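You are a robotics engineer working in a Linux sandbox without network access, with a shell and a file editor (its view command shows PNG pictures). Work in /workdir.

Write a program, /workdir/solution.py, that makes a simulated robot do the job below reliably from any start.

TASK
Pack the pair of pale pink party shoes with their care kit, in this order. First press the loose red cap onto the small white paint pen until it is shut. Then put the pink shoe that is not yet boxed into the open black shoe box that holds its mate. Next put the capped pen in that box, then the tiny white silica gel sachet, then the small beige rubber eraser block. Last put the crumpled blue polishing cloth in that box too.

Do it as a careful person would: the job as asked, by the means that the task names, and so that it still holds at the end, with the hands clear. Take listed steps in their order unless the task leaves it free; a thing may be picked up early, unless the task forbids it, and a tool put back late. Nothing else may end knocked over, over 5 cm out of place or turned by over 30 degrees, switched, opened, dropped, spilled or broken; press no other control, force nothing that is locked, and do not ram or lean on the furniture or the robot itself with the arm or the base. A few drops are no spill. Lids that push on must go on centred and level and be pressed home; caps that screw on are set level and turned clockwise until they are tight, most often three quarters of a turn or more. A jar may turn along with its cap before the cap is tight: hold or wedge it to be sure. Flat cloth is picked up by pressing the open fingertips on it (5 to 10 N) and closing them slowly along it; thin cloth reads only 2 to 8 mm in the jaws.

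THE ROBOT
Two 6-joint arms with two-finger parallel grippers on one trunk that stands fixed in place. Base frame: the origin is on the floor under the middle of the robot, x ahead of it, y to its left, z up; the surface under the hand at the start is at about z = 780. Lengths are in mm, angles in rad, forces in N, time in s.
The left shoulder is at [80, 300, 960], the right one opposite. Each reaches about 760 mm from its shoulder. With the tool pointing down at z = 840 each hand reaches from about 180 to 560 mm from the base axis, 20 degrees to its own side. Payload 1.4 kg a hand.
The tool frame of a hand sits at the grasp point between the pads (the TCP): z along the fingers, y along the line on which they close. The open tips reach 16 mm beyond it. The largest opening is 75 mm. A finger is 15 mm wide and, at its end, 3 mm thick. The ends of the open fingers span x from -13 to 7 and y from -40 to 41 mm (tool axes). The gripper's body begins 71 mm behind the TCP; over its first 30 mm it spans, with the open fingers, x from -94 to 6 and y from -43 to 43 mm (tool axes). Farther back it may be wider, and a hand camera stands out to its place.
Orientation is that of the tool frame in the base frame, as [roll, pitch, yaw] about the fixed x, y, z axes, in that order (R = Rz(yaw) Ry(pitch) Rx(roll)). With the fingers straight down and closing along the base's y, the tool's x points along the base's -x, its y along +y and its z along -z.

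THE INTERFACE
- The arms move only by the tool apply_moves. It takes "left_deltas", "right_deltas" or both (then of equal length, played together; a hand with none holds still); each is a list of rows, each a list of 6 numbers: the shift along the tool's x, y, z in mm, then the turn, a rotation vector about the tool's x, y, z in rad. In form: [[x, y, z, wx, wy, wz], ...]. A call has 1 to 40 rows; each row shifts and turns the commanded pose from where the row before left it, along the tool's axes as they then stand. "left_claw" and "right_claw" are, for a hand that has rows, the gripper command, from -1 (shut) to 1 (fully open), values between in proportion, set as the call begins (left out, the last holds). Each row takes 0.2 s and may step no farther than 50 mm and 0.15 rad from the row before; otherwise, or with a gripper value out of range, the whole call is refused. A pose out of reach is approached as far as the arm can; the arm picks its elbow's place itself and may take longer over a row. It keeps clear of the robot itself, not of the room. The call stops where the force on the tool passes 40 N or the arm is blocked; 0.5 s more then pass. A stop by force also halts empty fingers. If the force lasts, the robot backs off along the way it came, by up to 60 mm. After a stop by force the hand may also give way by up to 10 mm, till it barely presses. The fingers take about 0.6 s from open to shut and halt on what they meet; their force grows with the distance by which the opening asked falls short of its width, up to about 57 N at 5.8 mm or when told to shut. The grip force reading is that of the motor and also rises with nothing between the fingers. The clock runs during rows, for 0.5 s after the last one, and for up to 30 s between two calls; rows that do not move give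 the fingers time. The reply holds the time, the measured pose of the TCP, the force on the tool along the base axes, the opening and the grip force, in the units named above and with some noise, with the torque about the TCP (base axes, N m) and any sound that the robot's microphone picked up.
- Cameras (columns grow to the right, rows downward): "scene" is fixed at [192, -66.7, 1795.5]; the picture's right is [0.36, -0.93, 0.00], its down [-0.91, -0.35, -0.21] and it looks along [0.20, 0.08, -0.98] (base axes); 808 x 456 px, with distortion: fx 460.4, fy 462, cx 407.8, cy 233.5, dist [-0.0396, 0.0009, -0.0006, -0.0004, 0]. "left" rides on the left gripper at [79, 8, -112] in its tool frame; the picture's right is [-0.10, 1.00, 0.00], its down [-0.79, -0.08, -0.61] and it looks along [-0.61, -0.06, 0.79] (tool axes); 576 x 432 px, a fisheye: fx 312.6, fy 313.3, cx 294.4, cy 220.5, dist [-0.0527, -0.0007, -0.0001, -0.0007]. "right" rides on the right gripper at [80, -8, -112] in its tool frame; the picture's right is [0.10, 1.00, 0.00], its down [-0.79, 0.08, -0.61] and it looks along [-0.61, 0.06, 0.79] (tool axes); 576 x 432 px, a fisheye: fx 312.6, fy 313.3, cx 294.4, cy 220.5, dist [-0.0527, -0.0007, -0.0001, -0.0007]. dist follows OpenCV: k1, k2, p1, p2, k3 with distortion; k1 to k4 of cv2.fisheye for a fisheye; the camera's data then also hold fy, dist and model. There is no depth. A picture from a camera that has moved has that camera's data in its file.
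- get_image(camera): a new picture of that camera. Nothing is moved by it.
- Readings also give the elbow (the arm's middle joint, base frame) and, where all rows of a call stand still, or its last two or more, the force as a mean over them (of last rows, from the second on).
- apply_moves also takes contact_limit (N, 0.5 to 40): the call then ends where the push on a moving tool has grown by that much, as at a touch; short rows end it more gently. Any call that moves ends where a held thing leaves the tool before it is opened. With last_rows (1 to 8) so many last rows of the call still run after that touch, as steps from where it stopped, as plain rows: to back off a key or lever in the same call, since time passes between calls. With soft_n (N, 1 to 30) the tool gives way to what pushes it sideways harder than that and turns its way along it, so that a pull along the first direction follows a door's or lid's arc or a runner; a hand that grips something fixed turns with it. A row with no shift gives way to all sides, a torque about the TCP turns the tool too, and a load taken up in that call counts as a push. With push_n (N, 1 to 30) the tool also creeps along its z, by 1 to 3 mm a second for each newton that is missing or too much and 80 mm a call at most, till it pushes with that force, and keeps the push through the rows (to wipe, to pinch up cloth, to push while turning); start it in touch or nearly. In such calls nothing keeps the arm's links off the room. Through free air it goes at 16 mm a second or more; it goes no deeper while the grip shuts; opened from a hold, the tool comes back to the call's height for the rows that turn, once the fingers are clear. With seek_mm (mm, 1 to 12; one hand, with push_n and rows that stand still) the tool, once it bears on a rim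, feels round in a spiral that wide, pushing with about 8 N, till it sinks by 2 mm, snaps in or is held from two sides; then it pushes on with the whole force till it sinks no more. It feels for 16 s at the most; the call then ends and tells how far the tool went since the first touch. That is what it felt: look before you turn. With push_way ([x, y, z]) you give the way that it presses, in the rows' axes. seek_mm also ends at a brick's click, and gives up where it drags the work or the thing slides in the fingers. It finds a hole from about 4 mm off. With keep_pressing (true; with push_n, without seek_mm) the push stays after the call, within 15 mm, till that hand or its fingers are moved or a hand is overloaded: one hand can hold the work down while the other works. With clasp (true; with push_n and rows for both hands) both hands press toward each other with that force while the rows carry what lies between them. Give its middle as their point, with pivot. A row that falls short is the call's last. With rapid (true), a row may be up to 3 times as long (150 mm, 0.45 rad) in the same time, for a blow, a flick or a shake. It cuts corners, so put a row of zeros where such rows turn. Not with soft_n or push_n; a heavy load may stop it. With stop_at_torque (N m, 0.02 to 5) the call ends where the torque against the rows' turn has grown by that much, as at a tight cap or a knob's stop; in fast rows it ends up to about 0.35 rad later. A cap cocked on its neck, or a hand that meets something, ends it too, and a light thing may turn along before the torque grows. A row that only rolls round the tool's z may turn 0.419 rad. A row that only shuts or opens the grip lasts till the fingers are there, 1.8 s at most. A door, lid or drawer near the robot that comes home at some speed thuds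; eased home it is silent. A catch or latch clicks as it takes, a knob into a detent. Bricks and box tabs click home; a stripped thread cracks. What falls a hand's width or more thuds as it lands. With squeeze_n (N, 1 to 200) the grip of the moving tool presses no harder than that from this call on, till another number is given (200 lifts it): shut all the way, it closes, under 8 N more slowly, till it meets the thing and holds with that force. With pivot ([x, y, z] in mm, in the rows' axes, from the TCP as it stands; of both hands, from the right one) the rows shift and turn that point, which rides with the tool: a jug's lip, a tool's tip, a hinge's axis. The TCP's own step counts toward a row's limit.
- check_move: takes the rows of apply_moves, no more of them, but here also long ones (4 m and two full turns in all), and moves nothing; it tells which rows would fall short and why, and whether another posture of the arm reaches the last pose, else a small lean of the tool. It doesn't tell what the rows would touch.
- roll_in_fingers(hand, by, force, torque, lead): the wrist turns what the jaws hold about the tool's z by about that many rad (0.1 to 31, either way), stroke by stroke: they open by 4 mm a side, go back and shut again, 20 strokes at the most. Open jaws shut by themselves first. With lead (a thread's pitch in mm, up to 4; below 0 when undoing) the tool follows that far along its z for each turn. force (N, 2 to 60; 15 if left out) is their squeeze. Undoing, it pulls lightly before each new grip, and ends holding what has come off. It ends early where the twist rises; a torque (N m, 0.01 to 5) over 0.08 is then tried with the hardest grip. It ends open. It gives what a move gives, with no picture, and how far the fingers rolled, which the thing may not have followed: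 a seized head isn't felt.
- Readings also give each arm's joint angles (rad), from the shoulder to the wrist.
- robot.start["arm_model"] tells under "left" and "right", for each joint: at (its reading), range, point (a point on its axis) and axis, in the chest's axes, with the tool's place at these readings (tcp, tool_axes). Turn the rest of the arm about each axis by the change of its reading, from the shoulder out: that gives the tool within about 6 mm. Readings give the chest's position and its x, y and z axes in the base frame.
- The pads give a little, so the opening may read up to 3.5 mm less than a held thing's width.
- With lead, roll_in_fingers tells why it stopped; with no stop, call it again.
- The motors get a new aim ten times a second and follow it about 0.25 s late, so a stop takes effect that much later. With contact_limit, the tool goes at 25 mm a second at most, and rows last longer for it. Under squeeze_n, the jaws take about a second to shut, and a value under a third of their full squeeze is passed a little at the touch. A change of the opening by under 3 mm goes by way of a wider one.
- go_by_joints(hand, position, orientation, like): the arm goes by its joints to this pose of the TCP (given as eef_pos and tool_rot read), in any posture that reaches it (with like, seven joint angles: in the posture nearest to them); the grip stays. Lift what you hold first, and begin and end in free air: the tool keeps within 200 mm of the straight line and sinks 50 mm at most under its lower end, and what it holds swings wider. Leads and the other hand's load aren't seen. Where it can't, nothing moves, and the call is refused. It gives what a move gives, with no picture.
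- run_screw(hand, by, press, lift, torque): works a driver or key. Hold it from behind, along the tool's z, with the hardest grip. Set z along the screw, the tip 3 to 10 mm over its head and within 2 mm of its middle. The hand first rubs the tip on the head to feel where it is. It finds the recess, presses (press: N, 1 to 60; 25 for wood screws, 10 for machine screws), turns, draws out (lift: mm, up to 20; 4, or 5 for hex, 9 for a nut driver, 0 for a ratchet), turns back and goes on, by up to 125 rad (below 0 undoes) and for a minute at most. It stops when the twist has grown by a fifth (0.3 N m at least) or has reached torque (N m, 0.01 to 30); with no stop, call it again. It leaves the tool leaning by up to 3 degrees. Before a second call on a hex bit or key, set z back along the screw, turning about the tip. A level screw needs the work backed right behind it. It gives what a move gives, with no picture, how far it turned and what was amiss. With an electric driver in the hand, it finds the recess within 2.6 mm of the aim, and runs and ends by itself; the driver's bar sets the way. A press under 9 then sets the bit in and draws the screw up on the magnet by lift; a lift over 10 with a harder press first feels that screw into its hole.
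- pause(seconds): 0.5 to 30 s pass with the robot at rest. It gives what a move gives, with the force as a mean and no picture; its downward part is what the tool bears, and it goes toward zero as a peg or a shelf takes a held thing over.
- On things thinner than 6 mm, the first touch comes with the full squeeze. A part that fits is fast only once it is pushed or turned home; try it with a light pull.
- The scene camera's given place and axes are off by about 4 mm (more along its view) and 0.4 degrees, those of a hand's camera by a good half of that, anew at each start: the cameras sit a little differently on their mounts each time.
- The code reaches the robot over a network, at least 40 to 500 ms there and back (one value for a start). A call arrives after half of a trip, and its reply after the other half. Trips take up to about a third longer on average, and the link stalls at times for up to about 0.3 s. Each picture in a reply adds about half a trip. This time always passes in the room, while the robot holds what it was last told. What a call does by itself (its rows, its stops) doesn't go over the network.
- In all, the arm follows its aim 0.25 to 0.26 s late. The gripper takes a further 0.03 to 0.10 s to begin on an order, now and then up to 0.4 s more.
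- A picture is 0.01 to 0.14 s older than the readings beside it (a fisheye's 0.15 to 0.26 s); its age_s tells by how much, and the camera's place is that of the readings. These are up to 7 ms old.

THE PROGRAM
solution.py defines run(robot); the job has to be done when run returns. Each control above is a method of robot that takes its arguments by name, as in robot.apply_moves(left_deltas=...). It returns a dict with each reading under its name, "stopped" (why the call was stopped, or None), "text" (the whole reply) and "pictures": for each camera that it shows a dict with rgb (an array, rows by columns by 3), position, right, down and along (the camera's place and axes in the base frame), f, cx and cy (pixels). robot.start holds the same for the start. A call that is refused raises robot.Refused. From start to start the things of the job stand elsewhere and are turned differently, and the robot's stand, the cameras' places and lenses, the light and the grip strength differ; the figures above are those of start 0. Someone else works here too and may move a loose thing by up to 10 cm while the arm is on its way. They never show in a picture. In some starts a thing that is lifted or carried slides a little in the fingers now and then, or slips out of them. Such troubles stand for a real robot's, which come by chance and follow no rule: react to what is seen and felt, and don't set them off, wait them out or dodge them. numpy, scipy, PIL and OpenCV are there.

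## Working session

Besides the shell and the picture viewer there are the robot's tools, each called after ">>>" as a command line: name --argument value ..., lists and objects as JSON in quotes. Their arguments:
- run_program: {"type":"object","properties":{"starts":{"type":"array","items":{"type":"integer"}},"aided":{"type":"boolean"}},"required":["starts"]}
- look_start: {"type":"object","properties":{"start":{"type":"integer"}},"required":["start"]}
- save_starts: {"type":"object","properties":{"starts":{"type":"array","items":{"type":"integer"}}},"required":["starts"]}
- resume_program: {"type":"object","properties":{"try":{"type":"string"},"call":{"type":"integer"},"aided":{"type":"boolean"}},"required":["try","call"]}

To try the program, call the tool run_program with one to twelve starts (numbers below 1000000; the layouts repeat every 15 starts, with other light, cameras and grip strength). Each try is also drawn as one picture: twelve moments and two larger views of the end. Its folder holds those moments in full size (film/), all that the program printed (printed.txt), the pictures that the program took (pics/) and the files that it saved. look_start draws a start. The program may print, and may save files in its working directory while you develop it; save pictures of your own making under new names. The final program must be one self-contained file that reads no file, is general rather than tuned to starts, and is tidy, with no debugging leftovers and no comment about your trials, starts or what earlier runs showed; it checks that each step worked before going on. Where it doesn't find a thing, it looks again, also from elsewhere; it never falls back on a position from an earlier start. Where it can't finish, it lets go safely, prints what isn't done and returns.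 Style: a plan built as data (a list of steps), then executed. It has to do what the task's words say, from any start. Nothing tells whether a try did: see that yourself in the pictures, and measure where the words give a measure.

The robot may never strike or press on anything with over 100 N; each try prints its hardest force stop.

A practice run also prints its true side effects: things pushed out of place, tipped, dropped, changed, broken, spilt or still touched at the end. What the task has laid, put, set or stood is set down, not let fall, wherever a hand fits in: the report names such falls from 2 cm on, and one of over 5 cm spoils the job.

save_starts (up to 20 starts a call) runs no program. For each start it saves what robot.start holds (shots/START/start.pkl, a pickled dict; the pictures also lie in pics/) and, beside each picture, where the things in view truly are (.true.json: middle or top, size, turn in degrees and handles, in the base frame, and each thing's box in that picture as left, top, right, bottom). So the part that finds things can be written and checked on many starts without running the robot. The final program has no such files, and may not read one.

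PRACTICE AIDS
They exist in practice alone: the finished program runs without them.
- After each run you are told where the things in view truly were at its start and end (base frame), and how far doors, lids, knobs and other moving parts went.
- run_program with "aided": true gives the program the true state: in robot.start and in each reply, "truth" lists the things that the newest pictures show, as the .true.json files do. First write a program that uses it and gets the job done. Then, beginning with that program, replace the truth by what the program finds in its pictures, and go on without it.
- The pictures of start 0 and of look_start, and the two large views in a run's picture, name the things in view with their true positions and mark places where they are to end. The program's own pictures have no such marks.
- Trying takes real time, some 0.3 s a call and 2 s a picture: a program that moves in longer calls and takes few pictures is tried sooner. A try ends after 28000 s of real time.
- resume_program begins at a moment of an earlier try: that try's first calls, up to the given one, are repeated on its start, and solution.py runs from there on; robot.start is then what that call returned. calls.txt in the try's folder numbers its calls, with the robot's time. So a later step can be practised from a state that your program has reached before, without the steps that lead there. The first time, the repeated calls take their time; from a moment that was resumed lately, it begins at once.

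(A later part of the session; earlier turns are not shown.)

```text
truly, at the start (base frame, mm): paint pen middle [345.0, 138.0, 786.0], turned -88.0 degrees; right party shoe middle [355.0, -232.0, 834.0], turned 89.0 degrees; open shoe box top [411.0, -57.0, 783.0], turned -92.0 degrees; silica gel sachet middle [354.0, 234.0, 781.0], turned 17.0 degrees; crepe eraser middle [397.0, 86.0, 788.0], turned -17.0 degrees; polishing cloth middle [700.0, -207.0, 788.0], its own corners [[702.0, -128.0, 803.0], [617.0, -239.0, 781.0], [664.0, -252.0, 791.0], [763.0, -201.0, 799.0]], 94% lying open; pink right shoe ankle chain middle [399.0, -263.0, 827.0], turned to 0.0 degrees (shut -70.0, open 70.0); short end of the ankle strap middle [455.0, -245.0, 866.0]; ankle strap middle [422.0, -211.0, 841.0]; shoe brush middle [372.0, -378.0, 796.0], turned 20.0 degrees; foam half insole middle [503.0, -296.0, 784.0], its own corners [[454.0, -263.0, 784.0], [434.0, -300.0, 784.0], [555.0, -331.0, 784.0], [569.0, -293.0, 784.0]], 100% lying open; hollow toe form middle [301.0, -231.0, 801.0], turned 89.0 degrees; worn insole middle [398.0, -413.0, 790.0], its own corners [[316.0, -395.0, 793.0], [298.0, -439.0, 790.0], [489.0, -403.0, 791.0], [494.0, -385.0, 786.0]], 100% lying open; suede brush middle [464.0, -436.0, 790.0], turned 16.0 degrees; pink left shoe ankle chain middle [355.0, -119.0, 831.0], turned to 0.0 degrees (shut -70.0, open 70.0); ankle strap middle [336.0, -109.0, 847.0]
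truly, at the end (base frame, mm): paint pen middle [403.0, -39.0, 814.0], turned 103.0 degrees; right party shoe middle [407.0, -35.0, 841.0], turned 89.0 degrees; open shoe box top [411.0, -57.0, 783.0], turned -92.0 degrees; silica gel sachet middle [332.0, 6.0, 800.0], turned 102.0 degrees; crepe eraser middle [397.0, 86.0, 788.0], turned -17.0 degrees; polishing cloth middle [394.0, -15.0, 834.0], its own corners [[345.0, -46.0, 839.0], [418.0, -72.0, 819.0], [414.0, -29.0, 836.0], [394.0, 18.0, 821.0]], 44% lying open; lid of the front GOLD EU 36 box middle [339.0, 502.0, 938.0], turned -89.0 degrees; shoe box middle [339.0, 502.0, 910.0], turned -89.0 degrees; shoe box lid middle [335.0, 498.0, 850.0], turned -92.0 degrees; shoe box lid middle [382.0, -564.0, 850.0], turned -95.0 degrees; worn insole middle [398.0, -413.0, 790.0], its own corners [[316.0, -395.0, 793.0], [298.0, -439.0, 790.0], [489.0, -403.0, 791.0], [494.0, -385.0, 786.0]], 100% lying open; shoe brush middle [372.0, -378.0, 796.0], turned 20.0 degrees; shoe box middle [335.0, 498.0, 822.0], turned -92.0 degrees; shoe box middle [382.0, -564.0, 822.0], turned -95.0 degrees; suede brush middle [464.0, -436.0, 790.0], turned 16.0 degrees; foam half insole middle [503.0, -296.0, 784.0], its own corners [[454.0, -263.0, 784.0], [434.0, -300.0, 784.0], [555.0, -331.0, 784.0], [569.0, -293.0, 784.0]], 100% lying open
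truly, parts that move: pink right shoe ankle chain turns from -70 (shut) to 70 (open) degrees: 0 at the start, -70 to 7.6 on the way, 4.8 at the end; pink left shoe ankle chain turns from -70 (shut) to 70 (open) degrees: 0 at the start, 0 to 5.9 on the way, 5.9 at the end
Done: press the cap onto the pen
Done: put the shoe into the box
Done: put the pen into the box
Done: put the sachet into the box
put the eraser into the box: the eraser is not where it was seen
put the eraser into the box: the eraser is not where it was seen
put the eraser into the box: the eraser is not where it was seen
FAILED: put the eraser into the box
Done: put the cloth into the box

start 12: the program ran to its end; ended at 446 s after 212 calls; force stops 0; side effects: none; picture: runs/020_start12/film.png
truly, at the start (base frame, mm): paint pen middle [345.0, 138.0, 786.0], turned -88.0 degrees; right party shoe middle [365.0, -221.0, 834.0], turned -103.0 degrees; open shoe box top [411.0, -57.0, 783.0], turned -92.0 degrees; silica gel sachet middle [476.0, 290.0, 781.0], turned 101.0 degrees; crepe eraser middle [518.0, 121.0, 788.0], turned 138.0 degrees; polishing cloth middle [700.0, -207.0, 788.0], its own corners [[702.0, -128.0, 803.0], [617.0, -239.0, 781.0], [664.0, -252.0, 791.0], [763.0, -201.0, 799.0]], 94% lying open; shoe brush middle [372.0, -378.0, 796.0], turned 20.0 degrees; hollow toe form middle [417.0, -233.0, 801.0], turned -103.0 degrees; ankle strap middle [295.0, -227.0, 841.0]; foam half insole middle [503.0, -296.0, 784.0], its own corners [[454.0, -263.0, 784.0], [434.0, -300.0, 784.0], [555.0, -331.0, 784.0], [569.0, -293.0, 784.0]], 100% lying open; pink right shoe ankle chain middle [328.0, -181.0, 827.0], turned to 0.0 degrees (shut -70.0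, open 70.0); worn insole middle [398.0, -413.0, 790.0], its own corners [[316.0, -395.0, 793.0], [298.0, -439.0, 790.0], [489.0, -403.0, 791.0], [494.0, -385.0, 786.0]], 100% lying open; short end of the ankle strap middle [270.0, -186.0, 866.0]; suede brush middle [464.0, -436.0, 790.0], turned 16.0 degrees; pink left shoe ankle chain middle [355.0, -119.0, 831.0], turned to 0.0 degrees (shut -70.0, open 70.0); ankle strap middle [336.0, -109.0, 847.0]
truly, at the end (base frame, mm): paint pen middle [437.0, -37.0, 793.0], turned -133.0 degrees; right party shoe middle [375.0, -201.0, 834.0], turned -90.0 degrees; open shoe box top [412.0, -57.0, 783.0], turned -92.0 degrees; silica gel sachet middle [499.0, -17.0, 788.0], turned -1.0 degrees; crepe eraser middle [391.0, -12.0, 806.0], turned 93.0 degrees; polishing cloth middle [497.0, -15.0, 800.0], its own corners [[440.0, 19.0, 820.0], [481.0, -83.0, 788.0], [498.0, -39.0, 797.0], [510.0, 24.0, 793.0]], 50% lying open; lid of the front GOLD EU 36 box middle [339.0, 502.0, 938.0], turned -89.0 degrees; shoe box middle [339.0, 502.0, 910.0], turned -89.0 degrees; shoe box lid middle [335.0, 498.0, 850.0], turned -92.0 degrees; ankle strap middle [306.0, -223.0, 841.0]; worn insole middle [398.0, -413.0, 790.0], its own corners [[316.0, -395.0, 793.0], [298.0, -439.0, 790.0], [489.0, -403.0, 791.0], [494.0, -385.0, 786.0]], 100% lying open; shoe box middle [335.0, 498.0, 822.0], turned -92.0 degrees; short end of the ankle strap middle [274.0, -192.0, 865.0]; shoe box lid middle [382.0, -564.0, 850.0], turned -95.0 degrees; shoe brush middle [372.0, -378.0, 796.0], turned 20.0 degrees; shoe box middle [382.0, -564.0, 822.0], turned -95.0 degrees
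truly, parts that move: pink right shoe ankle chain turns from -70 (shut) to 70 (open) degrees: 0 at the start, -70 to 2.9 on the way, 2.9 at the end; pink left shoe ankle chain turns from -70 (shut) to 70 (open) degrees: 0 at the start, -2 to 0.5 on the way, -1.1 at the end
Done: press the cap onto the pen
put the shoe into the box: the shoe caught on its way into the box
put the shoe into the box: the shoe caught on its way into the box
put the shoe into the box: the shoe caught on its way into the box
FAILED: put the shoe into the box
Done: put the pen into the box
Done: put the sachet into the box
Done: put the eraser into the box
Done: put the cloth into the box

start 13: the program ran to its end; ended at 447 s after 212 calls; force stops 0; side effects: none; picture: runs/020_start13/film.png
truly, at the start (base frame, mm): paint pen middle [345.0, 138.0, 786.0], turned -88.0 degrees; right party shoe middle [351.0, -222.0, 834.0], turned -92.0 degrees; open shoe box top [411.0, -57.0, 783.0], turned -92.0 degrees; silica gel sachet middle [344.0, 271.0, 781.0], turned -95.0 degrees; crepe eraser middle [464.0, 98.0, 788.0], turned -57.0 degrees; polishing cloth middle [700.0, -207.0, 788.0], its own corners [[702.0, -128.0, 803.0], [617.0, -239.0, 781.0], [664.0, -252.0, 791.0], [763.0, -201.0, 799.0]], 94% lying open; shoe brush middle [372.0, -378.0, 796.0], turned 20.0 degrees; hollow toe form middle [404.0, -224.0, 801.0], turned -92.0 degrees; ankle strap middle [282.0, -241.0, 841.0]; foam half insole middle [503.0, -296.0, 784.0], its own corners [[454.0, -263.0, 784.0], [434.0, -300.0, 784.0], [555.0, -331.0, 784.0], [569.0, -293.0, 784.0]], 100% lying open; worn insole middle [398.0, -413.0, 790.0], its own corners [[316.0, -395.0, 793.0], [298.0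, -439.0, 790.0], [489.0, -403.0, 791.0], [494.0, -385.0, 786.0]], 100% lying open; pink right shoe ankle chain middle [307.0, -189.0, 827.0], turned to 0.0 degrees (shut -70.0, open 70.0); short end of the ankle strap middle [250.0, -205.0, 865.0]; suede brush middle [464.0, -436.0, 790.0], turned 16.0 degrees; pink left shoe ankle chain middle [355.0, -119.0, 831.0], turned to 0.0 degrees (shut -70.0, open 70.0); ankle strap middle [336.0, -109.0, 847.0]
truly, at the end (base frame, mm): paint pen middle [424.0, -44.0, 791.0], turned -114.0 degrees; right party shoe middle [361.0, -198.0, 834.0], turned -77.0 degrees; open shoe box top [411.0, -59.0, 783.0], turned -93.0 degrees; silica gel sachet middle [486.0, -82.0, 787.0], turned -118.0 degrees; crepe eraser middle [349.0, -27.0, 803.0], turned -104.0 degrees; polishing cloth middle [508.0, -66.0, 801.0], its own corners [[508.0, -9.0, 816.0], [448.0, -35.0, 790.0], [486.0, -64.0, 787.0], [550.0, -83.0, 801.0]], 52% lying open; lid of the front GOLD EU 36 box middle [339.0, 502.0, 938.0], turned -89.0 degrees; shoe box middle [339.0, 502.0, 910.0], turned -89.0 degrees; shoe box lid middle [335.0, 498.0, 850.0], turned -92.0 degrees; short end of the ankle strap middle [259.0, -214.0, 865.0]; ankle strap middle [264.0, -243.0, 823.0]; worn insole middle [398.0, -413.0, 790.0], its own corners [[316.0, -395.0, 793.0], [298.0, -439.0, 790.0], [489.0, -403.0, 791.0], [494.0, -385.0, 786.0]], 100% lying open; shoe box middle [335.0, 498.0, 822.0], turned -92.0 degrees; shoe brush middle [372.0, -378.0, 796.0], turned 20.0 degrees; shoe box lid middle [382.0, -564.0, 850.0], turned -95.0 degrees; pink right shoe ankle chain middle [310.0, -178.0, 827.0], turned to -1.4 degrees (shut -70.0, open 70.0)
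truly, parts that move: pink right shoe ankle chain turns from -70 (shut) to 70 (open) degrees: 0 at the start, -70 to 0 on the way, -1.4 at the end; pink left shoe ankle chain turns from -70 (shut) to 70 (open) degrees: 0 at the start, -2 to 1.9 on the way, 0.9 at the end
Done: press the cap onto the pen
put the shoe into the box: the shoe caught on its way into the box
put the shoe into the box: the shoe caught on its way into the box
put the shoe into the box: the shoe caught on its way into the box
FAILED: put the shoe into the box
Done: put the pen into the box
Done: put the sachet into the box
Done: put the eraser into the box
Done: put the cloth into the box

start 14: the program ran to its end; ended at 422 s after 187 calls; force stops 0; side effects: none; picture: runs/020_start14/film.png
truly, at the start (base frame, mm): paint pen middle [345.0, 138.0, 786.0], turned -88.0 degrees; right party shoe middle [365.0, -221.0, 834.0], turned -103.0 degrees; open shoe box top [411.0, -57.0, 783.0], turned -92.0 degrees; silica gel sachet middle [517.0, 333.0, 781.0], turned 97.0 degrees; crepe eraser middle [443.0, 103.0, 788.0], turned -49.0 degrees; polishing cloth middle [700.0, -207.0, 788.0], its own corners [[702.0, -128.0, 803.0], [617.0, -239.0, 781.0], [664.0, -252.0, 791.0], [763.0, -201.0, 799.0]], 94% lying open; hollow toe form middle [417.0, -233.0, 801.0], turned -103.0 degrees; shoe brush middle [372.0, -378.0, 796.0], turned 20.0 degrees; ankle strap middle [295.0, -227.0, 841.0]; foam half insole middle [503.0, -296.0, 784.0], its own corners [[454.0, -263.0, 784.0], [434.0, -300.0, 784.0], [555.0, -331.0, 784.0], [569.0, -293.0, 784.0]], 100% lying open; pink right shoe ankle chain middle [328.0, -181.0, 827.0], turned to 0.0 degrees (shut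 -70.0, open 70.0); worn insole middle [398.0, -413.0, 790.0], its own corners [[316.0, -395.0, 793.0], [298.0, -439.0, 790.0], [489.0, -403.0, 791.0], [494.0, -385.0, 786.0]], 100% lying open; short end of the ankle strap middle [270.0, -186.0, 866.0]; suede brush middle [464.0, -436.0, 790.0], turned 16.0 degrees; pink left shoe ankle chain middle [355.0, -119.0, 831.0], turned to 0.0 degrees (shut -70.0, open 70.0); ankle strap middle [336.0, -109.0, 847.0]
truly, at the end (base frame, mm): paint pen middle [526.0, -38.0, 791.0], turned 165.0 degrees; right party shoe middle [400.0, -17.0, 842.0], turned -94.0 degrees; open shoe box top [411.0, -56.0, 783.0], turned -92.0 degrees; silica gel sachet middle [504.0, -61.0, 794.0], turned 76.0 degrees; crepe eraser middle [509.0, -65.0, 806.0], turned -16.0 degrees; polishing cloth middle [409.0, -48.0, 819.0], its own corners [[358.0, -64.0, 818.0], [414.0, -108.0, 793.0], [409.0, -69.0, 821.0], [412.0, 2.0, 831.0]], 45% lying open; lid of the front GOLD EU 36 box middle [339.0, 502.0, 938.0], turned -89.0 degrees; shoe box middle [339.0, 502.0, 910.0], turned -89.0 degrees; shoe box lid middle [335.0, 498.0, 850.0], turned -92.0 degrees; shoe box middle [335.0, 498.0, 822.0], turned -92.0 degrees; worn insole middle [398.0, -413.0, 790.0], its own corners [[316.0, -395.0, 793.0], [298.0, -439.0, 790.0], [489.0, -403.0, 791.0], [494.0, -385.0, 786.0]], 100% lying open; shoe box lid middle [382.0, -564.0, 850.0], turned -95.0 degrees; shoe brush middle [372.0, -378.0, 796.0], turned 20.0 degrees; shoe box middle [382.0, -564.0, 822.0], turned -95.0 degrees; suede brush middle [464.0, -436.0, 790.0], turned 16.0 degrees; ankle strap middle [332.0, -122.0, 847.0]
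truly, parts that move: pink right shoe ankle chain turns from -70 (shut) to 70 (open) degrees: 0 at the start, -68.7 to 0 on the way, -11.7 at the end; pink left shoe ankle chain turns from -70 (shut) to 70 (open) degrees: 0 at the start, 0 to 0.6 on the way, 0.6 at the end
Done: press the cap onto the pen
put the shoe into the box: the shoe in the box is not seen
put the shoe into the box: the shoe in the box is not seen
put the shoe into the box: the shoe in the box is not seen
FAILED: put the shoe into the box
Done: put the pen into the box
Done: put the sachet into the box
Done: put the eraser into the box
Done: put the cloth into the box

start 15: the program ran to its end; ended at 583 s after 253 calls; force stops 0; side effects: none; picture: runs/020_start15/film.png
truly, at the start (base frame, mm): paint pen middle [345.0, 188.0, 786.0], turned -88.0 degrees; right party shoe middle [340.0, -188.0, 834.0], turned 95.0 degrees; open shoe box top [411.0, -7.0, 783.0], turned -92.0 degrees; silica gel sachet middle [542.0, 241.0, 781.0], turned 73.0 degrees; crepe eraser middle [508.0, 179.0, 788.0], turned -18.0 degrees; polishing cloth middle [700.0, -157.0, 788.0], its own corners [[702.0, -78.0, 803.0], [617.0, -189.0, 781.0], [664.0, -202.0, 791.0], [763.0, -151.0, 799.0]], 94% lying open; shoe brush middle [372.0, -328.0, 796.0], turned 20.0 degrees; pink right shoe ankle chain middle [387.0, -215.0, 827.0], turned to 0.0 degrees (shut -70.0, open 70.0); worn insole middle [398.0, -363.0, 790.0], its own corners [[316.0, -345.0, 793.0], [298.0, -389.0, 790.0], [489.0, -353.0, 791.0], [494.0, -335.0, 786.0]], 100% lying open; short end of the ankle strap middle [441.0, -189.0, 865.0]; ankle strap middle [404.0, -161.0, 841.0]; suede brush middle [464.0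, -386.0, 790.0], turned 16.0 degrees; foam half insole middle [503.0, -246.0, 784.0], its own corners [[454.0, -213.0, 784.0], [434.0, -250.0, 784.0], [555.0, -281.0, 784.0], [569.0, -243.0, 784.0]], 100% lying open; hollow toe form middle [286.0, -193.0, 801.0], turned 95.0 degrees; pen cap middle [310.0, 171.0, 796.0], turned -90.0 degrees; shoe box lid middle [382.0, -514.0, 850.0], turned -95.0 degrees
truly, at the end (base frame, mm): paint pen middle [421.0, -10.0, 811.0], turned -177.0 degrees; right party shoe middle [421.0, 4.0, 838.0], turned 101.0 degrees; open shoe box top [412.0, -17.0, 783.0], turned -91.0 degrees; silica gel sachet middle [438.0, -75.0, 805.0], turned -9.0 degrees; crepe eraser middle [312.0, 37.0, 800.0], turned -83.0 degrees; polishing cloth middle [415.0, 11.0, 828.0], its own corners [[401.0, -24.0, 813.0], [404.0, -52.0, 823.0], [404.0, -6.0, 837.0], [441.0, 44.0, 816.0]], 46% lying open; lid of the front GOLD EU 36 box middle [339.0, 552.0, 938.0], turned -89.0 degrees; shoe box middle [339.0, 552.0, 910.0], turned -89.0 degrees; shoe box lid middle [382.0, -514.0, 850.0], turned -95.0 degrees; shoe box lid middle [335.0, 548.0, 850.0], turned -92.0 degrees; worn insole middle [398.0, -363.0, 790.0], its own corners [[316.0, -345.0, 793.0], [298.0, -389.0, 790.0], [489.0, -353.0, 791.0], [494.0, -335.0, 786.0]], 100% lying open; shoe box middle [382.0, -514.0, 822.0], turned -95.0 degrees; shoe brush middle [372.0, -328.0, 796.0], turned 20.0 degrees; shoe box middle [335.0, 548.0, 822.0], turned -92.0 degrees; suede brush middle [464.0, -386.0, 790.0], turned 16.0 degrees; foam half insole middle [503.0, -246.0, 784.0], its own corners [[454.0, -213.0, 784.0], [434.0, -250.0, 784.0], [555.0, -281.0, 784.0], [569.0, -243.0, 784.0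]], 100% lying open
truly, parts that move: pink right shoe ankle chain turns from -70 (shut) to 70 (open) degrees: 0 at the start, -70 to 5.6 on the way, 1.7 at the end; pink left shoe ankle chain turns from -70 (shut) to 70 (open) degrees: 0 at the start, -5.3 to 0.9 on the way, -0.4 at the end
Done: press the cap onto the pen
put the shoe into the box: the shoe in the box is not seen
put the shoe into the box: the shoe in the box is not seen
put the shoe into the box: the shoe in the box is not seen
FAILED: put the shoe into the box
Done: put the pen into the box
Done: put the sachet into the box
put the eraser into the box: the fingers met something above the eraser
put the eraser into the box: the eraser is not where it was seen
put the eraser into the box: the eraser is not where it was seen
FAILED: put the eraser into the box
put the cloth into the box: the right hand does not see the box where it was
Done: put the cloth into the box

start 16: the program ran to its end; ended at 492 s after 231 calls; force stops 0; side effects: shoe right was dropped, not set down; right party shoe was let fall 8 cm into its place; picture: runs/020_start16/film.png
truly, at the start (base frame, mm): paint pen middle [345.0, 138.0, 786.0], turned -88.0 degrees; right party shoe middle [365.0, -221.0, 834.0], turned -103.0 degrees; open shoe box top [411.0, -57.0, 783.0], turned -92.0 degrees; silica gel sachet middle [495.0, 233.0, 781.0], turned -103.0 degrees; crepe eraser middle [462.0, 158.0, 788.0], turned -18.0 degrees; polishing cloth middle [700.0, -207.0, 788.0], its own corners [[702.0, -128.0, 803.0], [617.0, -239.0, 781.0], [664.0, -252.0, 791.0], [763.0, -201.0, 799.0]], 94% lying open; shoe brush middle [372.0, -378.0, 796.0], turned 20.0 degrees; hollow toe form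 middle [417.0, -233.0, 801.0], turned -103.0 degrees; ankle strap middle [295.0, -227.0, 841.0]; foam half insole middle [503.0, -296.0, 784.0], its own corners [[454.0, -263.0, 784.0], [434.0, -300.0, 784.0], [555.0, -331.0, 784.0], [569.0, -293.0, 784.0]], 100% lying open; worn insole middle [398.0, -413.0, 790.0], its own corners [[316.0, -395.0, 793.0], [298.0, -439.0, 790.0], [489.0, -403.0, 791.0], [494.0, -385.0, 786.0]], 100% lying open; pink right shoe ankle chain middle [328.0, -181.0, 827.0], turned to 0.0 degrees (shut -70.0, open 70.0); short end of the ankle strap middle [270.0, -186.0, 866.0]; suede brush middle [464.0, -436.0, 790.0], turned 16.0 degrees; pink left shoe ankle chain middle [355.0, -119.0, 831.0], turned to 0.0 degrees (shut -70.0, open 70.0); ankle strap middle [336.0, -109.0, 847.0]
truly, at the end (base frame, mm): paint pen middle [486.0, -44.0, 792.0], turned -147.0 degrees; right party shoe middle [378.0, -61.0, 863.0], turned -56.0 degrees; open shoe box top [398.0, -78.0, 783.0], turned -89.0 degrees; silica gel sachet middle [509.0, -25.0, 786.0], turned -174.0 degrees; crepe eraser middle [503.0, -39.0, 802.0], turned 44.0 degrees; polishing cloth middle [384.0, -73.0, 837.0], its own corners [[367.0, -29.0, 819.0], [323.0, -70.0, 835.0], [368.0, -70.0, 848.0], [401.0, -58.0, 832.0]], 31% lying open; lid of the front GOLD EU 36 box middle [339.0, 502.0, 938.0], turned -89.0 degrees; shoe box middle [339.0, 502.0, 910.0], turned -89.0 degrees; shoe box lid middle [335.0, 498.0, 850.0], turned -92.0 degrees; shoe box middle [335.0, 498.0, 822.0], turned -92.0 degrees; shoe box lid middle [382.0, -564.0, 850.0], turned -95.0 degrees; worn insole middle [398.0, -413.0, 790.0], its own corners [[316.0, -395.0, 793.0], [298.0, -439.0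, 790.0], [489.0, -403.0, 791.0], [494.0, -385.0, 786.0]], 100% lying open; shoe brush middle [372.0, -378.0, 796.0], turned 20.0 degrees; shoe box middle [382.0, -564.0, 822.0], turned -95.0 degrees; suede brush middle [464.0, -436.0, 790.0], turned 16.0 degrees; ankle strap middle [312.0, -139.0, 846.0]
truly, parts that move: pink right shoe ankle chain turns from -70 (shut) to 70 (open) degrees: 0 at the start, -70 to 70 on the way, 61.2 at the end; pink left shoe ankle chain turns from -70 (shut) to 70 (open) degrees: 0 at the start, 0 to 4.1 on the way, 2.2 at the end; lighter button slides from 0 (shut) to 4 (open) mm: -0 at the start, -0 to -0 on the way, -0 at the end
Done: press the cap onto the pen
put the shoe into the box: a move was stopped: stopped in row 11 (right hand): the held thing left the tool; the commanded pose is now the measured one
put the shoe into the box: the shoe is not found
put the shoe into the box: the shoe is not found
FAILED: put the shoe into the box
Done: put the pen into the box
Done: put the sachet into the box
Done: put the eraser into the box
Done: put the cloth into the box

start 17: the program ran to its end; ended at 352 s after 170 calls; force stops 0; side effects: none; picture: runs/020_start17/film.png
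truly, at the start (base frame, mm): paint pen middle [395.0, 138.0, 786.0], turned -88.0 degrees; right party shoe middle [415.0, -221.0, 834.0], turned -103.0 degrees; open shoe box top [461.0, -57.0, 783.0], turned -92.0 degrees; silica gel sachet middle [571.0, 245.0, 781.0], turned 101.0 degrees; crepe eraser middle [559.0, 140.0, 788.0], turned 178.0 degrees; polishing cloth middle [750.0, -207.0, 788.0], its own corners [[752.0, -128.0, 803.0], [667.0, -239.0, 781.0], [714.0, -252.0, 791.0], [813.0, -201.0, 799.0]], 94% lying open; ankle strap middle [345.0, -227.0, 841.0]; shoe brush middle [422.0, -378.0, 796.0], turned 20.0 degrees; pink right shoe ankle chain middle [378.0, -181.0, 827.0], turned to 0.0 degrees (shut -70.0, open 70.0); hollow toe form middle [467.0, -233.0, 801.0], turned -103.0 degrees; short end of the ankle strap middle [320.0, -186.0, 866.0]; worn insole middle [448.0, -413.0, 790.0], its own corners [[366.0, -395.0, 793.0], [348.0, -439.0, 790.0], [539.0, -403.0, 791.0], [544.0, -385.0, 786.0]], 100% lying open; foam half insole middle [553.0, -296.0, 784.0], its own corners [[504.0, -263.0, 784.0], [484.0, -300.0, 784.0], [605.0, -331.0, 784.0], [619.0, -293.0, 784.0]], 100% lying open; pink left shoe ankle chain middle [405.0, -119.0, 831.0], turned to 0.0 degrees (shut -70.0, open 70.0); ankle strap middle [386.0, -109.0, 847.0]; shoe box lid middle [385.0, 498.0, 850.0], turned -92.0 degrees
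truly, at the end (base frame, mm): paint pen middle [456.0, -48.0, 808.0], turned -6.0 degrees; right party shoe middle [456.0, -17.0, 841.0], turned -90.0 degrees; open shoe box top [463.0, -54.0, 783.0], turned -92.0 degrees; silica gel sachet middle [566.0, -65.0, 786.0], turned 70.0 degrees; crepe eraser middle [572.0, -55.0, 795.0], turned 179.0 degrees; polishing cloth middle [566.0, -69.0, 814.0], its own corners [[512.0, -53.0, 829.0], [537.0, -56.0, 821.0], [585.0, -57.0, 834.0], [586.0, -77.0, 803.0]], 44% lying open; lid of the front GOLD EU 36 box middle [389.0, 502.0, 938.0], turned -89.0 degrees; shoe box middle [389.0, 502.0, 910.0], turned -89.0 degrees; shoe box lid middle [385.0, 498.0, 850.0], turned -92.0 degrees; shoe box middle [385.0, 498.0, 822.0], turned -92.0 degrees; worn insole middle [448.0, -413.0, 790.0], its own corners [[366.0, -395.0, 793.0], [348.0, -439.0, 790.0], [539.0, -403.0, 791.0], [544.0, -385.0, 786.0]], 100% lying open; shoe box lid middle [432.0, -564.0, 850.0], turned -95.0 degrees; shoe brush middle [422.0, -378.0, 796.0], turned 20.0 degrees; shoe box middle [432.0, -564.0, 822.0], turned -95.0 degrees; suede brush middle [514.0, -436.0, 790.0], turned 16.0 degrees; ankle strap middle [386.0, -117.0, 847.0]
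truly, parts that move: pink right shoe ankle chain turns from -70 (shut) to 70 (open) degrees: 0 at the start, -70 to 0 on the way, -10 at the end; pink left shoe ankle chain turns from -70 (shut) to 70 (open) degrees: 0 at the start, 0 to 0.4 on the way, 0.1 at the end
Done: press the cap onto the pen
Done: put the shoe into the box
Done: put the pen into the box
Done: put the sachet into the box
Done: put the eraser into the box
Done: put the cloth into the box

start 18: the program ran to its end; ended at 496 s after 204 calls; force stops 0; side effects: none; picture: runs/020_start18/film.png
truly, at the start (base frame, mm): paint pen middle [345.0, 138.0, 786.0], turned -88.0 degrees; right party shoe middle [340.0, -239.0, 834.0], turned 89.0 degrees; open shoe box top [411.0, -57.0, 783.0], turned -92.0 degrees; silica gel sachet middle [571.0, 179.0, 781.0], turned -51.0 degrees; crepe eraser middle [521.0, 106.0, 788.0], turned -49.0 degrees; polishing cloth middle [700.0, -207.0, 788.0], its own corners [[702.0, -128.0, 803.0], [617.0, -239.0, 781.0], [664.0, -252.0, 791.0], [763.0, -201.0, 799.0]], 94% lying open; pink right shoe ankle chain middle [384.0, -271.0, 827.0], turned to 0.0 degrees (shut -70.0, open 70.0); short end of the ankle strap middle [440.0, -253.0, 866.0]; ankle strap middle [407.0, -218.0, 841.0]; shoe brush middle [372.0, -378.0, 796.0], turned 20.0 degrees; foam half insole middle [503.0, -296.0, 784.0], its own corners [[454.0, -263.0, 784.0], [434.0, -300.0, 784.0], [555.0, -331.0, 784.0], [569.0, -293.0, 784.0]], 100% lying open; worn insole middle [398.0, -413.0, 790.0], its own corners [[316.0, -395.0, 793.0], [298.0, -439.0, 790.0], [489.0, -403.0, 791.0], [494.0, -385.0, 786.0]], 100% lying open; hollow toe form middle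 [286.0, -238.0, 801.0], turned 89.0 degrees; suede brush middle [464.0, -436.0, 790.0], turned 16.0 degrees; pink left shoe ankle chain middle [355.0, -119.0, 831.0], turned to 0.0 degrees (shut -70.0, open 70.0); ankle strap middle [336.0, -109.0, 847.0]
truly, at the end (base frame, mm): paint pen middle [400.0, -56.0, 810.0], turned -21.0 degrees; right party shoe middle [406.0, -35.0, 841.0], turned 92.0 degrees; open shoe box top [411.0, -57.0, 783.0], turned -92.0 degrees; silica gel sachet middle [298.0, -11.0, 803.0], turned -152.0 degrees; crepe eraser middle [299.0, 1.0, 809.0], turned -105.0 degrees; polishing cloth middle [409.0, -24.0, 831.0], its own corners [[367.0, -15.0, 835.0], [389.0, -86.0, 810.0], [415.0, -50.0, 835.0], [413.0, 14.0, 822.0]], 37% lying open; lid of the front GOLD EU 36 box middle [339.0, 502.0, 938.0], turned -89.0 degrees; shoe box middle [339.0, 502.0, 910.0], turned -89.0 degrees; shoe box lid middle [335.0, 498.0, 850.0], turned -92.0 degrees; shoe box middle [335.0, 498.0, 822.0], turned -92.0 degrees; worn insole middle [398.0, -413.0, 790.0], its own corners [[316.0, -395.0, 793.0], [298.0, -439.0, 790.0], [489.0, -403.0, 791.0], [494.0, -385.0, 786.0]], 100% lying open; shoe box lid middle [382.0, -564.0, 850.0], turned -95.0 degrees; shoe brush middle [372.0, -378.0, 796.0], turned 20.0 degrees; shoe box middle [382.0, -564.0, 822.0], turned -95.0 degrees; suede brush middle [464.0, -436.0, 790.0], turned 16.0 degrees; ankle strap middle [336.0, -114.0, 847.0]
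truly, parts that move: pink right shoe ankle chain turns from -70 (shut) to 70 (open) degrees: 0 at the start, -70 to 27.7 on the way, 15 at the end; pink left shoe ankle chain turns from -70 (shut) to 70 (open) degrees: 0 at the start, -1.1 to 1.5 on the way, -0.9 at the end
Done: press the cap onto the pen
Done: put the shoe into the box
Done: put the pen into the box
Done: put the sachet into the box
Done: put the eraser into the box
Done: put the cloth into the box

start 21: the program ran to its end; ended at 593 s after 286 calls; force stops 0; side effects: open box was pushed out of place; picture: runs/020_start21/film.png
truly, at the start (base frame, mm): paint pen middle [345.0, 138.0, 786.0], turned -88.0 degrees; right party shoe middle [399.0, -249.0, 836.0], turned 88.0 degrees; open shoe box top [411.0, -57.0, 783.0], turned -92.0 degrees; silica gel sachet middle [328.0, 201.0, 781.0], turned 96.0 degrees; crepe eraser middle [378.0, 83.0, 788.0], turned 160.0 degrees; polishing cloth middle [700.0, -207.0, 788.0], its own corners [[702.0, -128.0, 803.0], [617.0, -239.0, 781.0], [664.0, -252.0, 791.0], [763.0, -201.0, 799.0]], 94% lying open; pink right shoe ankle chain middle [444.0, -281.0, 831.0], turned to 0.0 degrees (shut -70.0, open 70.0); short end of the ankle strap middle [499.0, -263.0, 871.0]; shoe brush middle [372.0, -379.0, 796.0], turned 19.0 degrees; hollow toe form middle [346.0, -247.0, 801.0], turned 88.0 degrees; ankle strap middle [501.0, -233.0, 827.0]; worn insole middle [398.0, -413.0, 790.0], its own corners [[316.0, -395.0, 793.0], [298.0, -439.0, 790.0], [489.0, -403.0, 791.0], [494.0, -385.0, 786.0]], 100% lying open; foam half insole middle [523.0, -295.0, 784.0], its own corners [[474.0, -261.0, 783.0], [454.0, -299.0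, 784.0], [575.0, -330.0, 784.0], [589.0, -292.0, 784.0]], 100% lying open; suede brush middle [464.0, -436.0, 790.0], turned 16.0 degrees; pink left shoe ankle chain middle [355.0, -119.0, 831.0], turned to 0.0 degrees (shut -70.0, open 70.0); ankle strap middle [336.0, -109.0, 847.0]
truly, at the end (base frame, mm): paint pen middle [355.0, 161.0, 786.0], turned 85.0 degrees; right party shoe middle [408.0, -100.0, 840.0], turned 118.0 degrees; open shoe box top [427.0, -112.0, 784.0], turned -86.0 degrees; silica gel sachet middle [328.0, 201.0, 781.0], turned 96.0 degrees; crepe eraser middle [393.0, 100.0, 788.0], turned 158.0 degrees; polishing cloth middle [423.0, -117.0, 821.0], its own corners [[372.0, -100.0, 807.0], [373.0, -94.0, 798.0], [409.0, -114.0, 825.0], [455.0, -125.0, 815.0]], 37% lying open; lid of the front GOLD EU 36 box middle [339.0, 503.0, 938.0], turned -89.0 degrees; shoe box middle [339.0, 502.0, 910.0], turned -89.0 degrees; shoe box lid middle [335.0, 498.0, 850.0], turned -92.0 degrees; worn insole middle [398.0, -413.0, 790.0], its own corners [[316.0, -395.0, 793.0], [298.0, -439.0, 790.0], [489.0, -403.0, 791.0], [494.0, -385.0, 786.0]], 100% lying open; shoe brush middle [372.0, -379.0, 796.0], turned 19.0 degrees; shoe box lid middle [382.0, -564.0, 850.0], turned -95.0 degrees; shoe box middle [335.0, 498.0, 822.0], turned -92.0 degrees; short end of the ankle strap middle [339.0, -163.0, 870.0]; ankle strap middle [347.0, -191.0, 828.0]; pink left shoe ankle chain middle [400.0, -195.0, 832.0], turned to 3.7 degrees (shut -70.0, open 70.0)
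truly, parts that move: pink right shoe ankle chain turns from -70 (shut) to 70 (open) degrees: 0 at the start, -70 to 11.9 on the way, 4.6 at the end; pink left shoe ankle chain turns from -70 (shut) to 70 (open) degrees: 0 at the start, -1.8 to 17.7 on the way, 3.7 at the end
press the cap onto the pen: the pen's nib is not seen
press the cap onto the pen: the pen's nib is not seen
press the cap onto the pen: the pen's nib is not seen
FAILED: press the cap onto the pen
Done: put the shoe into the box
put the pen into the box: the capped pen is not in the fingers, which read 0.0 mm
put the pen into the box: the capped pen is not in the fingers, which read 0.0 mm
put the pen into the box: the capped pen is not in the fingers, which read 0.0 mm
FAILED: put the pen into the box
put the sachet into the box: the sachet is not in the fingers, which read 0.0 mm
put the sachet into the box: the sachet is not in the fingers, which read 0.0 mm
put the sachet into the box: the sachet is not in the fingers, which read 0.0 mm
FAILED: put the sachet into the box
put the eraser into the box: the fingers met something above the eraser
put the eraser into the box: the eraser is not in the fingers, which read 0.0 mm
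put the eraser into the box: the eraser is not in the fingers, which read 0.0 mm
FAILED: put the eraser into the box
Done: put the cloth into the box
```

```bash
cd /workdir; for s in 12 13; do echo == $s; n=$(grep -n "Done: press" runs/020_start$s/log.txt | cut -d: -f1); tail -n +$((n-1)) runs/020_start$s/log.txt | grep -v "set_fingers\|T cloth" | head -42 | sed -e 's/  */ /g' -e 's/\[ /[/g' -e 's/ \]/]/g' | cut -c1-150; done
```

```text
== 12
 69 135.5 survey (412 -58 -1d s1.00) ['(-9 -33 -7d s0.00)'] {'capped pen': '(342 135 -177d s0.95)', 'shoe': '(368 -219 -11d s0.60)', 'sachet': '(473 2
 69 135.5 >> Done: press the cap onto the pen
 69 135.5 choose_grip shoe right Grip(turn=0, lean=10, width=(46, 69), cost=0.0, back=0.0)
 70 141.2 travel r [296.9 -202. 944.4] lag [-0.4 0.9 -0.6] [0.4 0.3 -0.2] w 75.0
 71 143.7 place r [295.3 -201.9 944.3] lag [-2. 1. -0.7] [-0.1 0. -0.2] w 75.0
 72 143.7 confirm (368 -219 -11d s0.60) -> (372 -221 -11d s0.57)
 73 147.3 place r [301. -205.1 838.9] lag [-0.7 -0.4 -1.1] [-0.1 0.1 0.] w 75.0
 74 149.5 T shoe [363 -214 835 -98 3] 
 76 152.6 T shoe [356 -217 863 -98 3] 
 76 152.6 move r [293.2 -207.9 867.8] lag [-8.5 -3.2 -7.2] [-0.7 1.3 -0.1] w 55.7
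 77 155.4 T shoe [412 -217 968 -88 10] 
 77 155.4 travel r [350.4 -222.9 981.1] lag [-2.5 -1.7 -3.9] [-0.5 0.2 -0.4] w 55.7
 78 155.4 calibrate r True [350. -220.9 980.9] [1.9 -1.5 -0.9] [1.7 0.7 -2.2]
 79 158.5 T shoe [395 -16 977 -92 3] 
 79 158.5 travel r [329.1 -9. 983.6] lag [-7.3 -0.4 -1.4] [-0.1 1. 0.2] w 55.7
 80 158.5 calibrate r True [331.2 -14.6 981.9] [4. -7.1 -2.6] [3.1 0.6 -1.6]
 81 161.3 T shoe [395 -13 936 -92 3] 
 81 161.3 place r [331.6 -11.4 940.1] lag [-4.7 -2.8 -6.8] [-1.2 1.1 -0.2] w 55.7
 82 162.9 T shoe [397 -11 915 -92 3] 
 82 162.9 move r [333. -9.5 919.4] lag [-3.3 -0.9 -2.5] [-0.6 0.5 -0.1] w 55.7
 83 164.3 T shoe [392 -11 913 -91 7] 
 83 164.3 move r [329.6 -10.8 908.4] lag [-6.7 -2.2 6.5] [-0.5 1. 0.] w 55.7
 83 164.3 >> put the shoe into the box: the shoe caught on its way into the box
 85 167.9 T shoe [394 -9 984 -91 7] 
 85 167.9 move r [330.3 -9.2 980.1] lag [-6. -0.6 -4.9] [-0.3 1. 0.2] w 55.7
 86 172.7 T shoe [335 -409 1004 -110 5] 
 86 172.7 travel r [276.9 -400.1 1008.5] lag [-3.1 -0.1 -1.5] [-0.2 0.6 -0.3] w 55.7
 87 173.7 move l [280.2 400.8 1008.1] lag [0.2 0.8 -1.9] [-0.1 0.1 -0.1] w 33.3
 88 173.7 survey (412 -58 -1d s1.00) ['(-8 -33 -7d s0.00)'] {'capped pen': '(342 135 -177d s0.95)', 'sachet': '(473 291 12d s0.73)', 'eraser': '(517 1
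 89 179.2 T shoe [407 -212 980 -87 5] 
 89 179.2 travel r [346. -221.3 984.] lag [-6.9 -0.1 -1.] [-0.2 0.7 -0.2] w 55.7
 90 179.2 calibrate r True [343.6 -217.7 984.1] [1.6 -3.5 -2.5] [1.8 0.3 -2.1]
 91 182.2 T shoe [397 -14 986 -92 5] 
 91 182.2 travel r [330.7 -9.9 983.8] lag [-5.7 -1.4 -1.2] [-0.3 1. 0.3] w 55.7
 92 182.2 calibrate r True [332.4 -14.2 984.3] [3.3 -7.8 -2.] [2.9 0.5 -1.8]
 93 185.0 T shoe [397 -10 940 -92 5] 
 93 185.0 place r [332.2 -9.8 938.5] lag [-4.2 -1.3 -8.4] [-1. 1.2 -0.3] w 55.7
 94 186.6 T shoe [397 -10 919 -92 6] 
 94 186.6 move r [332.7 -9.5 917.6] lag [-3.7 -1. -4.3] [-0.7 0.9 -0.3] w 55.7
 95 188.0 T shoe [396 -10 912 -91 8] 
 95 188.0 move r [332.7 -9.7 907.6] lag [-3.7 -1.2 5.7] [-0.5 0.8 -0.3] w 55.7
 96 189.4 T shoe [391 -9 909 -90 15] 
== 13
 66 136.1 survey (402 -62 -1d s1.02) ['(-5 -37 -6d s0.00)'] {'capped pen': '(336 134 -177d s0.93)', 'shoe': '(346 -229 1d s0.62)', 'sachet': '(336 265
 66 136.1 >> Done: press the cap onto the pen
 66 136.1 choose_grip shoe right Grip(turn=0, lean=10, width=(46, 69), cost=0.0, back=0.0)
 67 142.4 travel r [276.6 -227.2 944.3] lag [2.3 0.5 -0.7] [-0.2 0.5 0.1] w 74.8
 68 144.9 place r [274.9 -227.5 944.1] lag [0.6 0.2 -0.9] [-0.2 0.5 0.1] w 74.8
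 69 144.9 confirm (346 -229 1d s0.62) -> (349 -228 0d s0.59)
 70 148.7 place r [277. -225.5 838.6] lag [-0.4 -0. -1.4] [-0.2 0.1 0.1] w 74.8
 71 150.9 T shoe [348 -217 835 -87 4] 
 73 154.1 T shoe [342 -217 863 -87 4] 
 73 154.1 move r [271.6 -226.4 868.1] lag [-5.8 -0.9 -6.9] [-0.8 1.6 -0.1] w 56.1
 74 156.9 T shoe [412 -215 969 -87 10] 
 74 156.9 travel r [343.3 -225.9 980.5] lag [-0.4 -0.3 -4.5] [-0.4 0.1 0.2] w 56.1
 75 156.9 calibrate r True [342.9 -224.2 979.2] [-4.9 -6.8 -1.1] [2.8 -1.3 -2.2]
 76 160.1 T shoe [397 -21 975 -92 4] 
 76 160.1 travel r [324.8 -14.7 980.] lag [-2.4 0.6 -5.] [-0.3 1.2 0.4] w 56.1
 77 160.1 calibrate r True [326.7 -22.3 974.6] [-3. -14.4 -6.5] [4.3 -1.5 -1.3]
 78 163.0 T shoe [395 -13 939 -91 3] 
 78 163.0 place r [325.3 -16. 938.] lag [-1.9 -0.7 -8.7] [-1.1 1. 0.2] w 56.1
 79 164.7 T shoe [394 -14 916 -91 3] 
 79 164.7 move r [324.7 -17.6 914.9] lag [-2.5 -2.3 -6.8] [-1. 1.1 0.2] w 56.1
 80 166.1 T shoe [394 -12 911 -91 6] 
 80 166.1 move r [323.9 -15.8 903.6] lag [-3.3 -0.5 1.9] [-0.5 0.9 0.2] w 56.1
 81 167.6 T shoe [389 -12 907 -90 12] 
 81 167.6 move r [320.6 -15.3 890.9] lag [-6.6 -0. 9.2] [-0.1 1.1 0.4] w 55.8
 81 167.6 >> put the shoe into the box: the shoe caught on its way into the box
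 83 171.2 T shoe [391 -12 991 -91 11] 
 83 171.2 move r [323.2 -14.9 977.2] lag [-4. 0.4 -7.8] [-0.3 1.4 0.4] w 55.8
 84 175.9 T shoe [348 -403 1011 -110 3] 
 84 175.9 travel r [280.9 -401.2 1004.9] lag [0.9 -1.2 -5.1] [-0.2 0.8 0.] w 55.8
 85 177.0 move l [281.4 399.2 1008.2] lag [1.4 -0.8 -1.8] [-0.2 0.3 -0.2] w 33.3
 86 177.0 survey (403 -61 -1d s1.01) ['(-5 -38 -6d s0.00)'] {'capped pen': '(336 134 -177d s0.93)', 'sachet': '(336 265 -5d s0.79)', 'eraser': '(457 9
 87 182.2 T shoe [408 -212 983 -86 4] 
 87 182.2 travel r [340.7 -228.8 980.7] lag [-3.8 -3.9 -4.3] [-0.3 0.8 0.2] w 55.8
 88 182.2 calibrate r True [339.6 -222.6 981.2] [-4.1 -8.2 -6.] [2.6 -2.1 -2.2]
 89 185.3 T shoe [393 -18 985 -91 5] 
 89 185.3 travel r [323.1 -14.2 977.3] lag [-4.6 0.9 -7.7] [-0.4 1.4 0.4] w 55.8
 90 185.3 calibrate r True [323.9 -22.6 978.4] [-3.3 -16.6 -4.9] [3.4 -2. -1.7]
 91 188.4 T shoe [395 -10 947 -91 6] 
 91 188.4 place r [325.5 -15. 939.9] lag [-2.2 0.1 -6.8] [-0.8 0.8 0.1] w 55.8
 92 190.1 T shoe [395 -10 926 -91 7] 
 92 190.1 move r [326.2 -15.1 918.3] lag [-1.5 -0. -3.4] [-0.4 0.6 0.] w 55.8
 93 191.5 T shoe [395 -10 910 -91 7] 
```

```bash
cd /workdir; for d in runs/020_* runs/017_*; do echo $d $(stat -c '%y' $d/solution.py | cut -c12-19) $(stat -c '%w' $d/log.txt | cut -c12-19) $(stat -c '%y' $d/log.txt | cut -c12-19) $(ls $d/pics/*.png | wc -l) $(ls -l --time-style=+%T $d/ck* | awk '{print $6}' | sed -n '1p;$p' | tr '\n' ' ') ; done; uptime; head -12 runs/020_start8/calls.txt; ls runs/020_start8/pics | head -30 | tr '\n' ' '
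```

```text
runs/020_start10 14:32:45 14:32:46 15:09:45 42 14:33:16 15:09:45
runs/020_start11 14:31:22 14:31:24 15:05:46 46 14:32:02 15:05:46
runs/020_start12 14:32:45 14:32:46 15:15:33 55 14:33:14 15:15:33
runs/020_start13 14:30:11 14:30:13 15:21:19 53 14:30:46 15:21:19
runs/020_start14 14:30:08 14:30:09 15:07:08 44 14:30:46 15:07:08
runs/020_start15 14:31:22 14:31:23 15:19:21 67 14:32:02 15:19:21
runs/020_start16 14:31:23 14:31:24 15:20:47 59 14:32:02 15:20:47
runs/020_start17 14:31:20 14:31:22 15:05:19 40 14:31:54 15:05:19
runs/020_start18 14:32:43 14:32:44 15:11:18 54 14:33:18 15:11:18
runs/020_start21 14:32:47 14:32:49 18:38:20 74 14:33:17 18:38:20
runs/020_start8 14:30:11 14:30:13 15:04:32 50 14:30:46 15:04:32
runs/020_start9 14:30:11 14:30:13 15:06:56 51 14:30:47 15:06:56
runs/017_start2 13:28:34 13:28:38 13:47:04 48 13:29:07 13:47:04
runs/017_start4 13:28:36 13:28:38 13:51:38 61 13:29:08 13:51:38
runs/017_start5 13:28:35 13:28:38 13:51:35 58 13:29:08 13:51:35
runs/017_start6 13:29:36 13:29:39 13:53:53 61 13:30:06 13:53:53
runs/017_start7 13:28:35 13:28:38 13:51:12 54 13:29:07 13:50:49
 18:45:18 up 10:03,  0 users,  load average: 0.48, 0.18, 0.06
1 1.4 s apply_moves
2 2.8 s apply_moves
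3 4.6 s apply_moves
4 7.1 s apply_moves
5 8.7 s apply_moves
6 11.1 s apply_moves
7 11.2 s get_image
8 16.7 s apply_moves
9 16.8 s get_image
10 22.9 s apply_moves
11 25.4 s apply_moves
12 25.5 s get_image
000_left.json 000_left.png 000_right.json 000_right.png 000_scene.json 000_scene.png 008_scene.json 008_scene.png 011_right.json 011_right.png 015_right.json 015_right.png 018_right.json 018_right.png 027_left.json 027_left.png 031_left.json 031_left.png 034_left.json 034_left.png 047_left.json 047_left.png 048_right.json 048_right.png 051_left.json 051_left.png 052_right.json 052_right.png 054_left.json 054_left.png 
```

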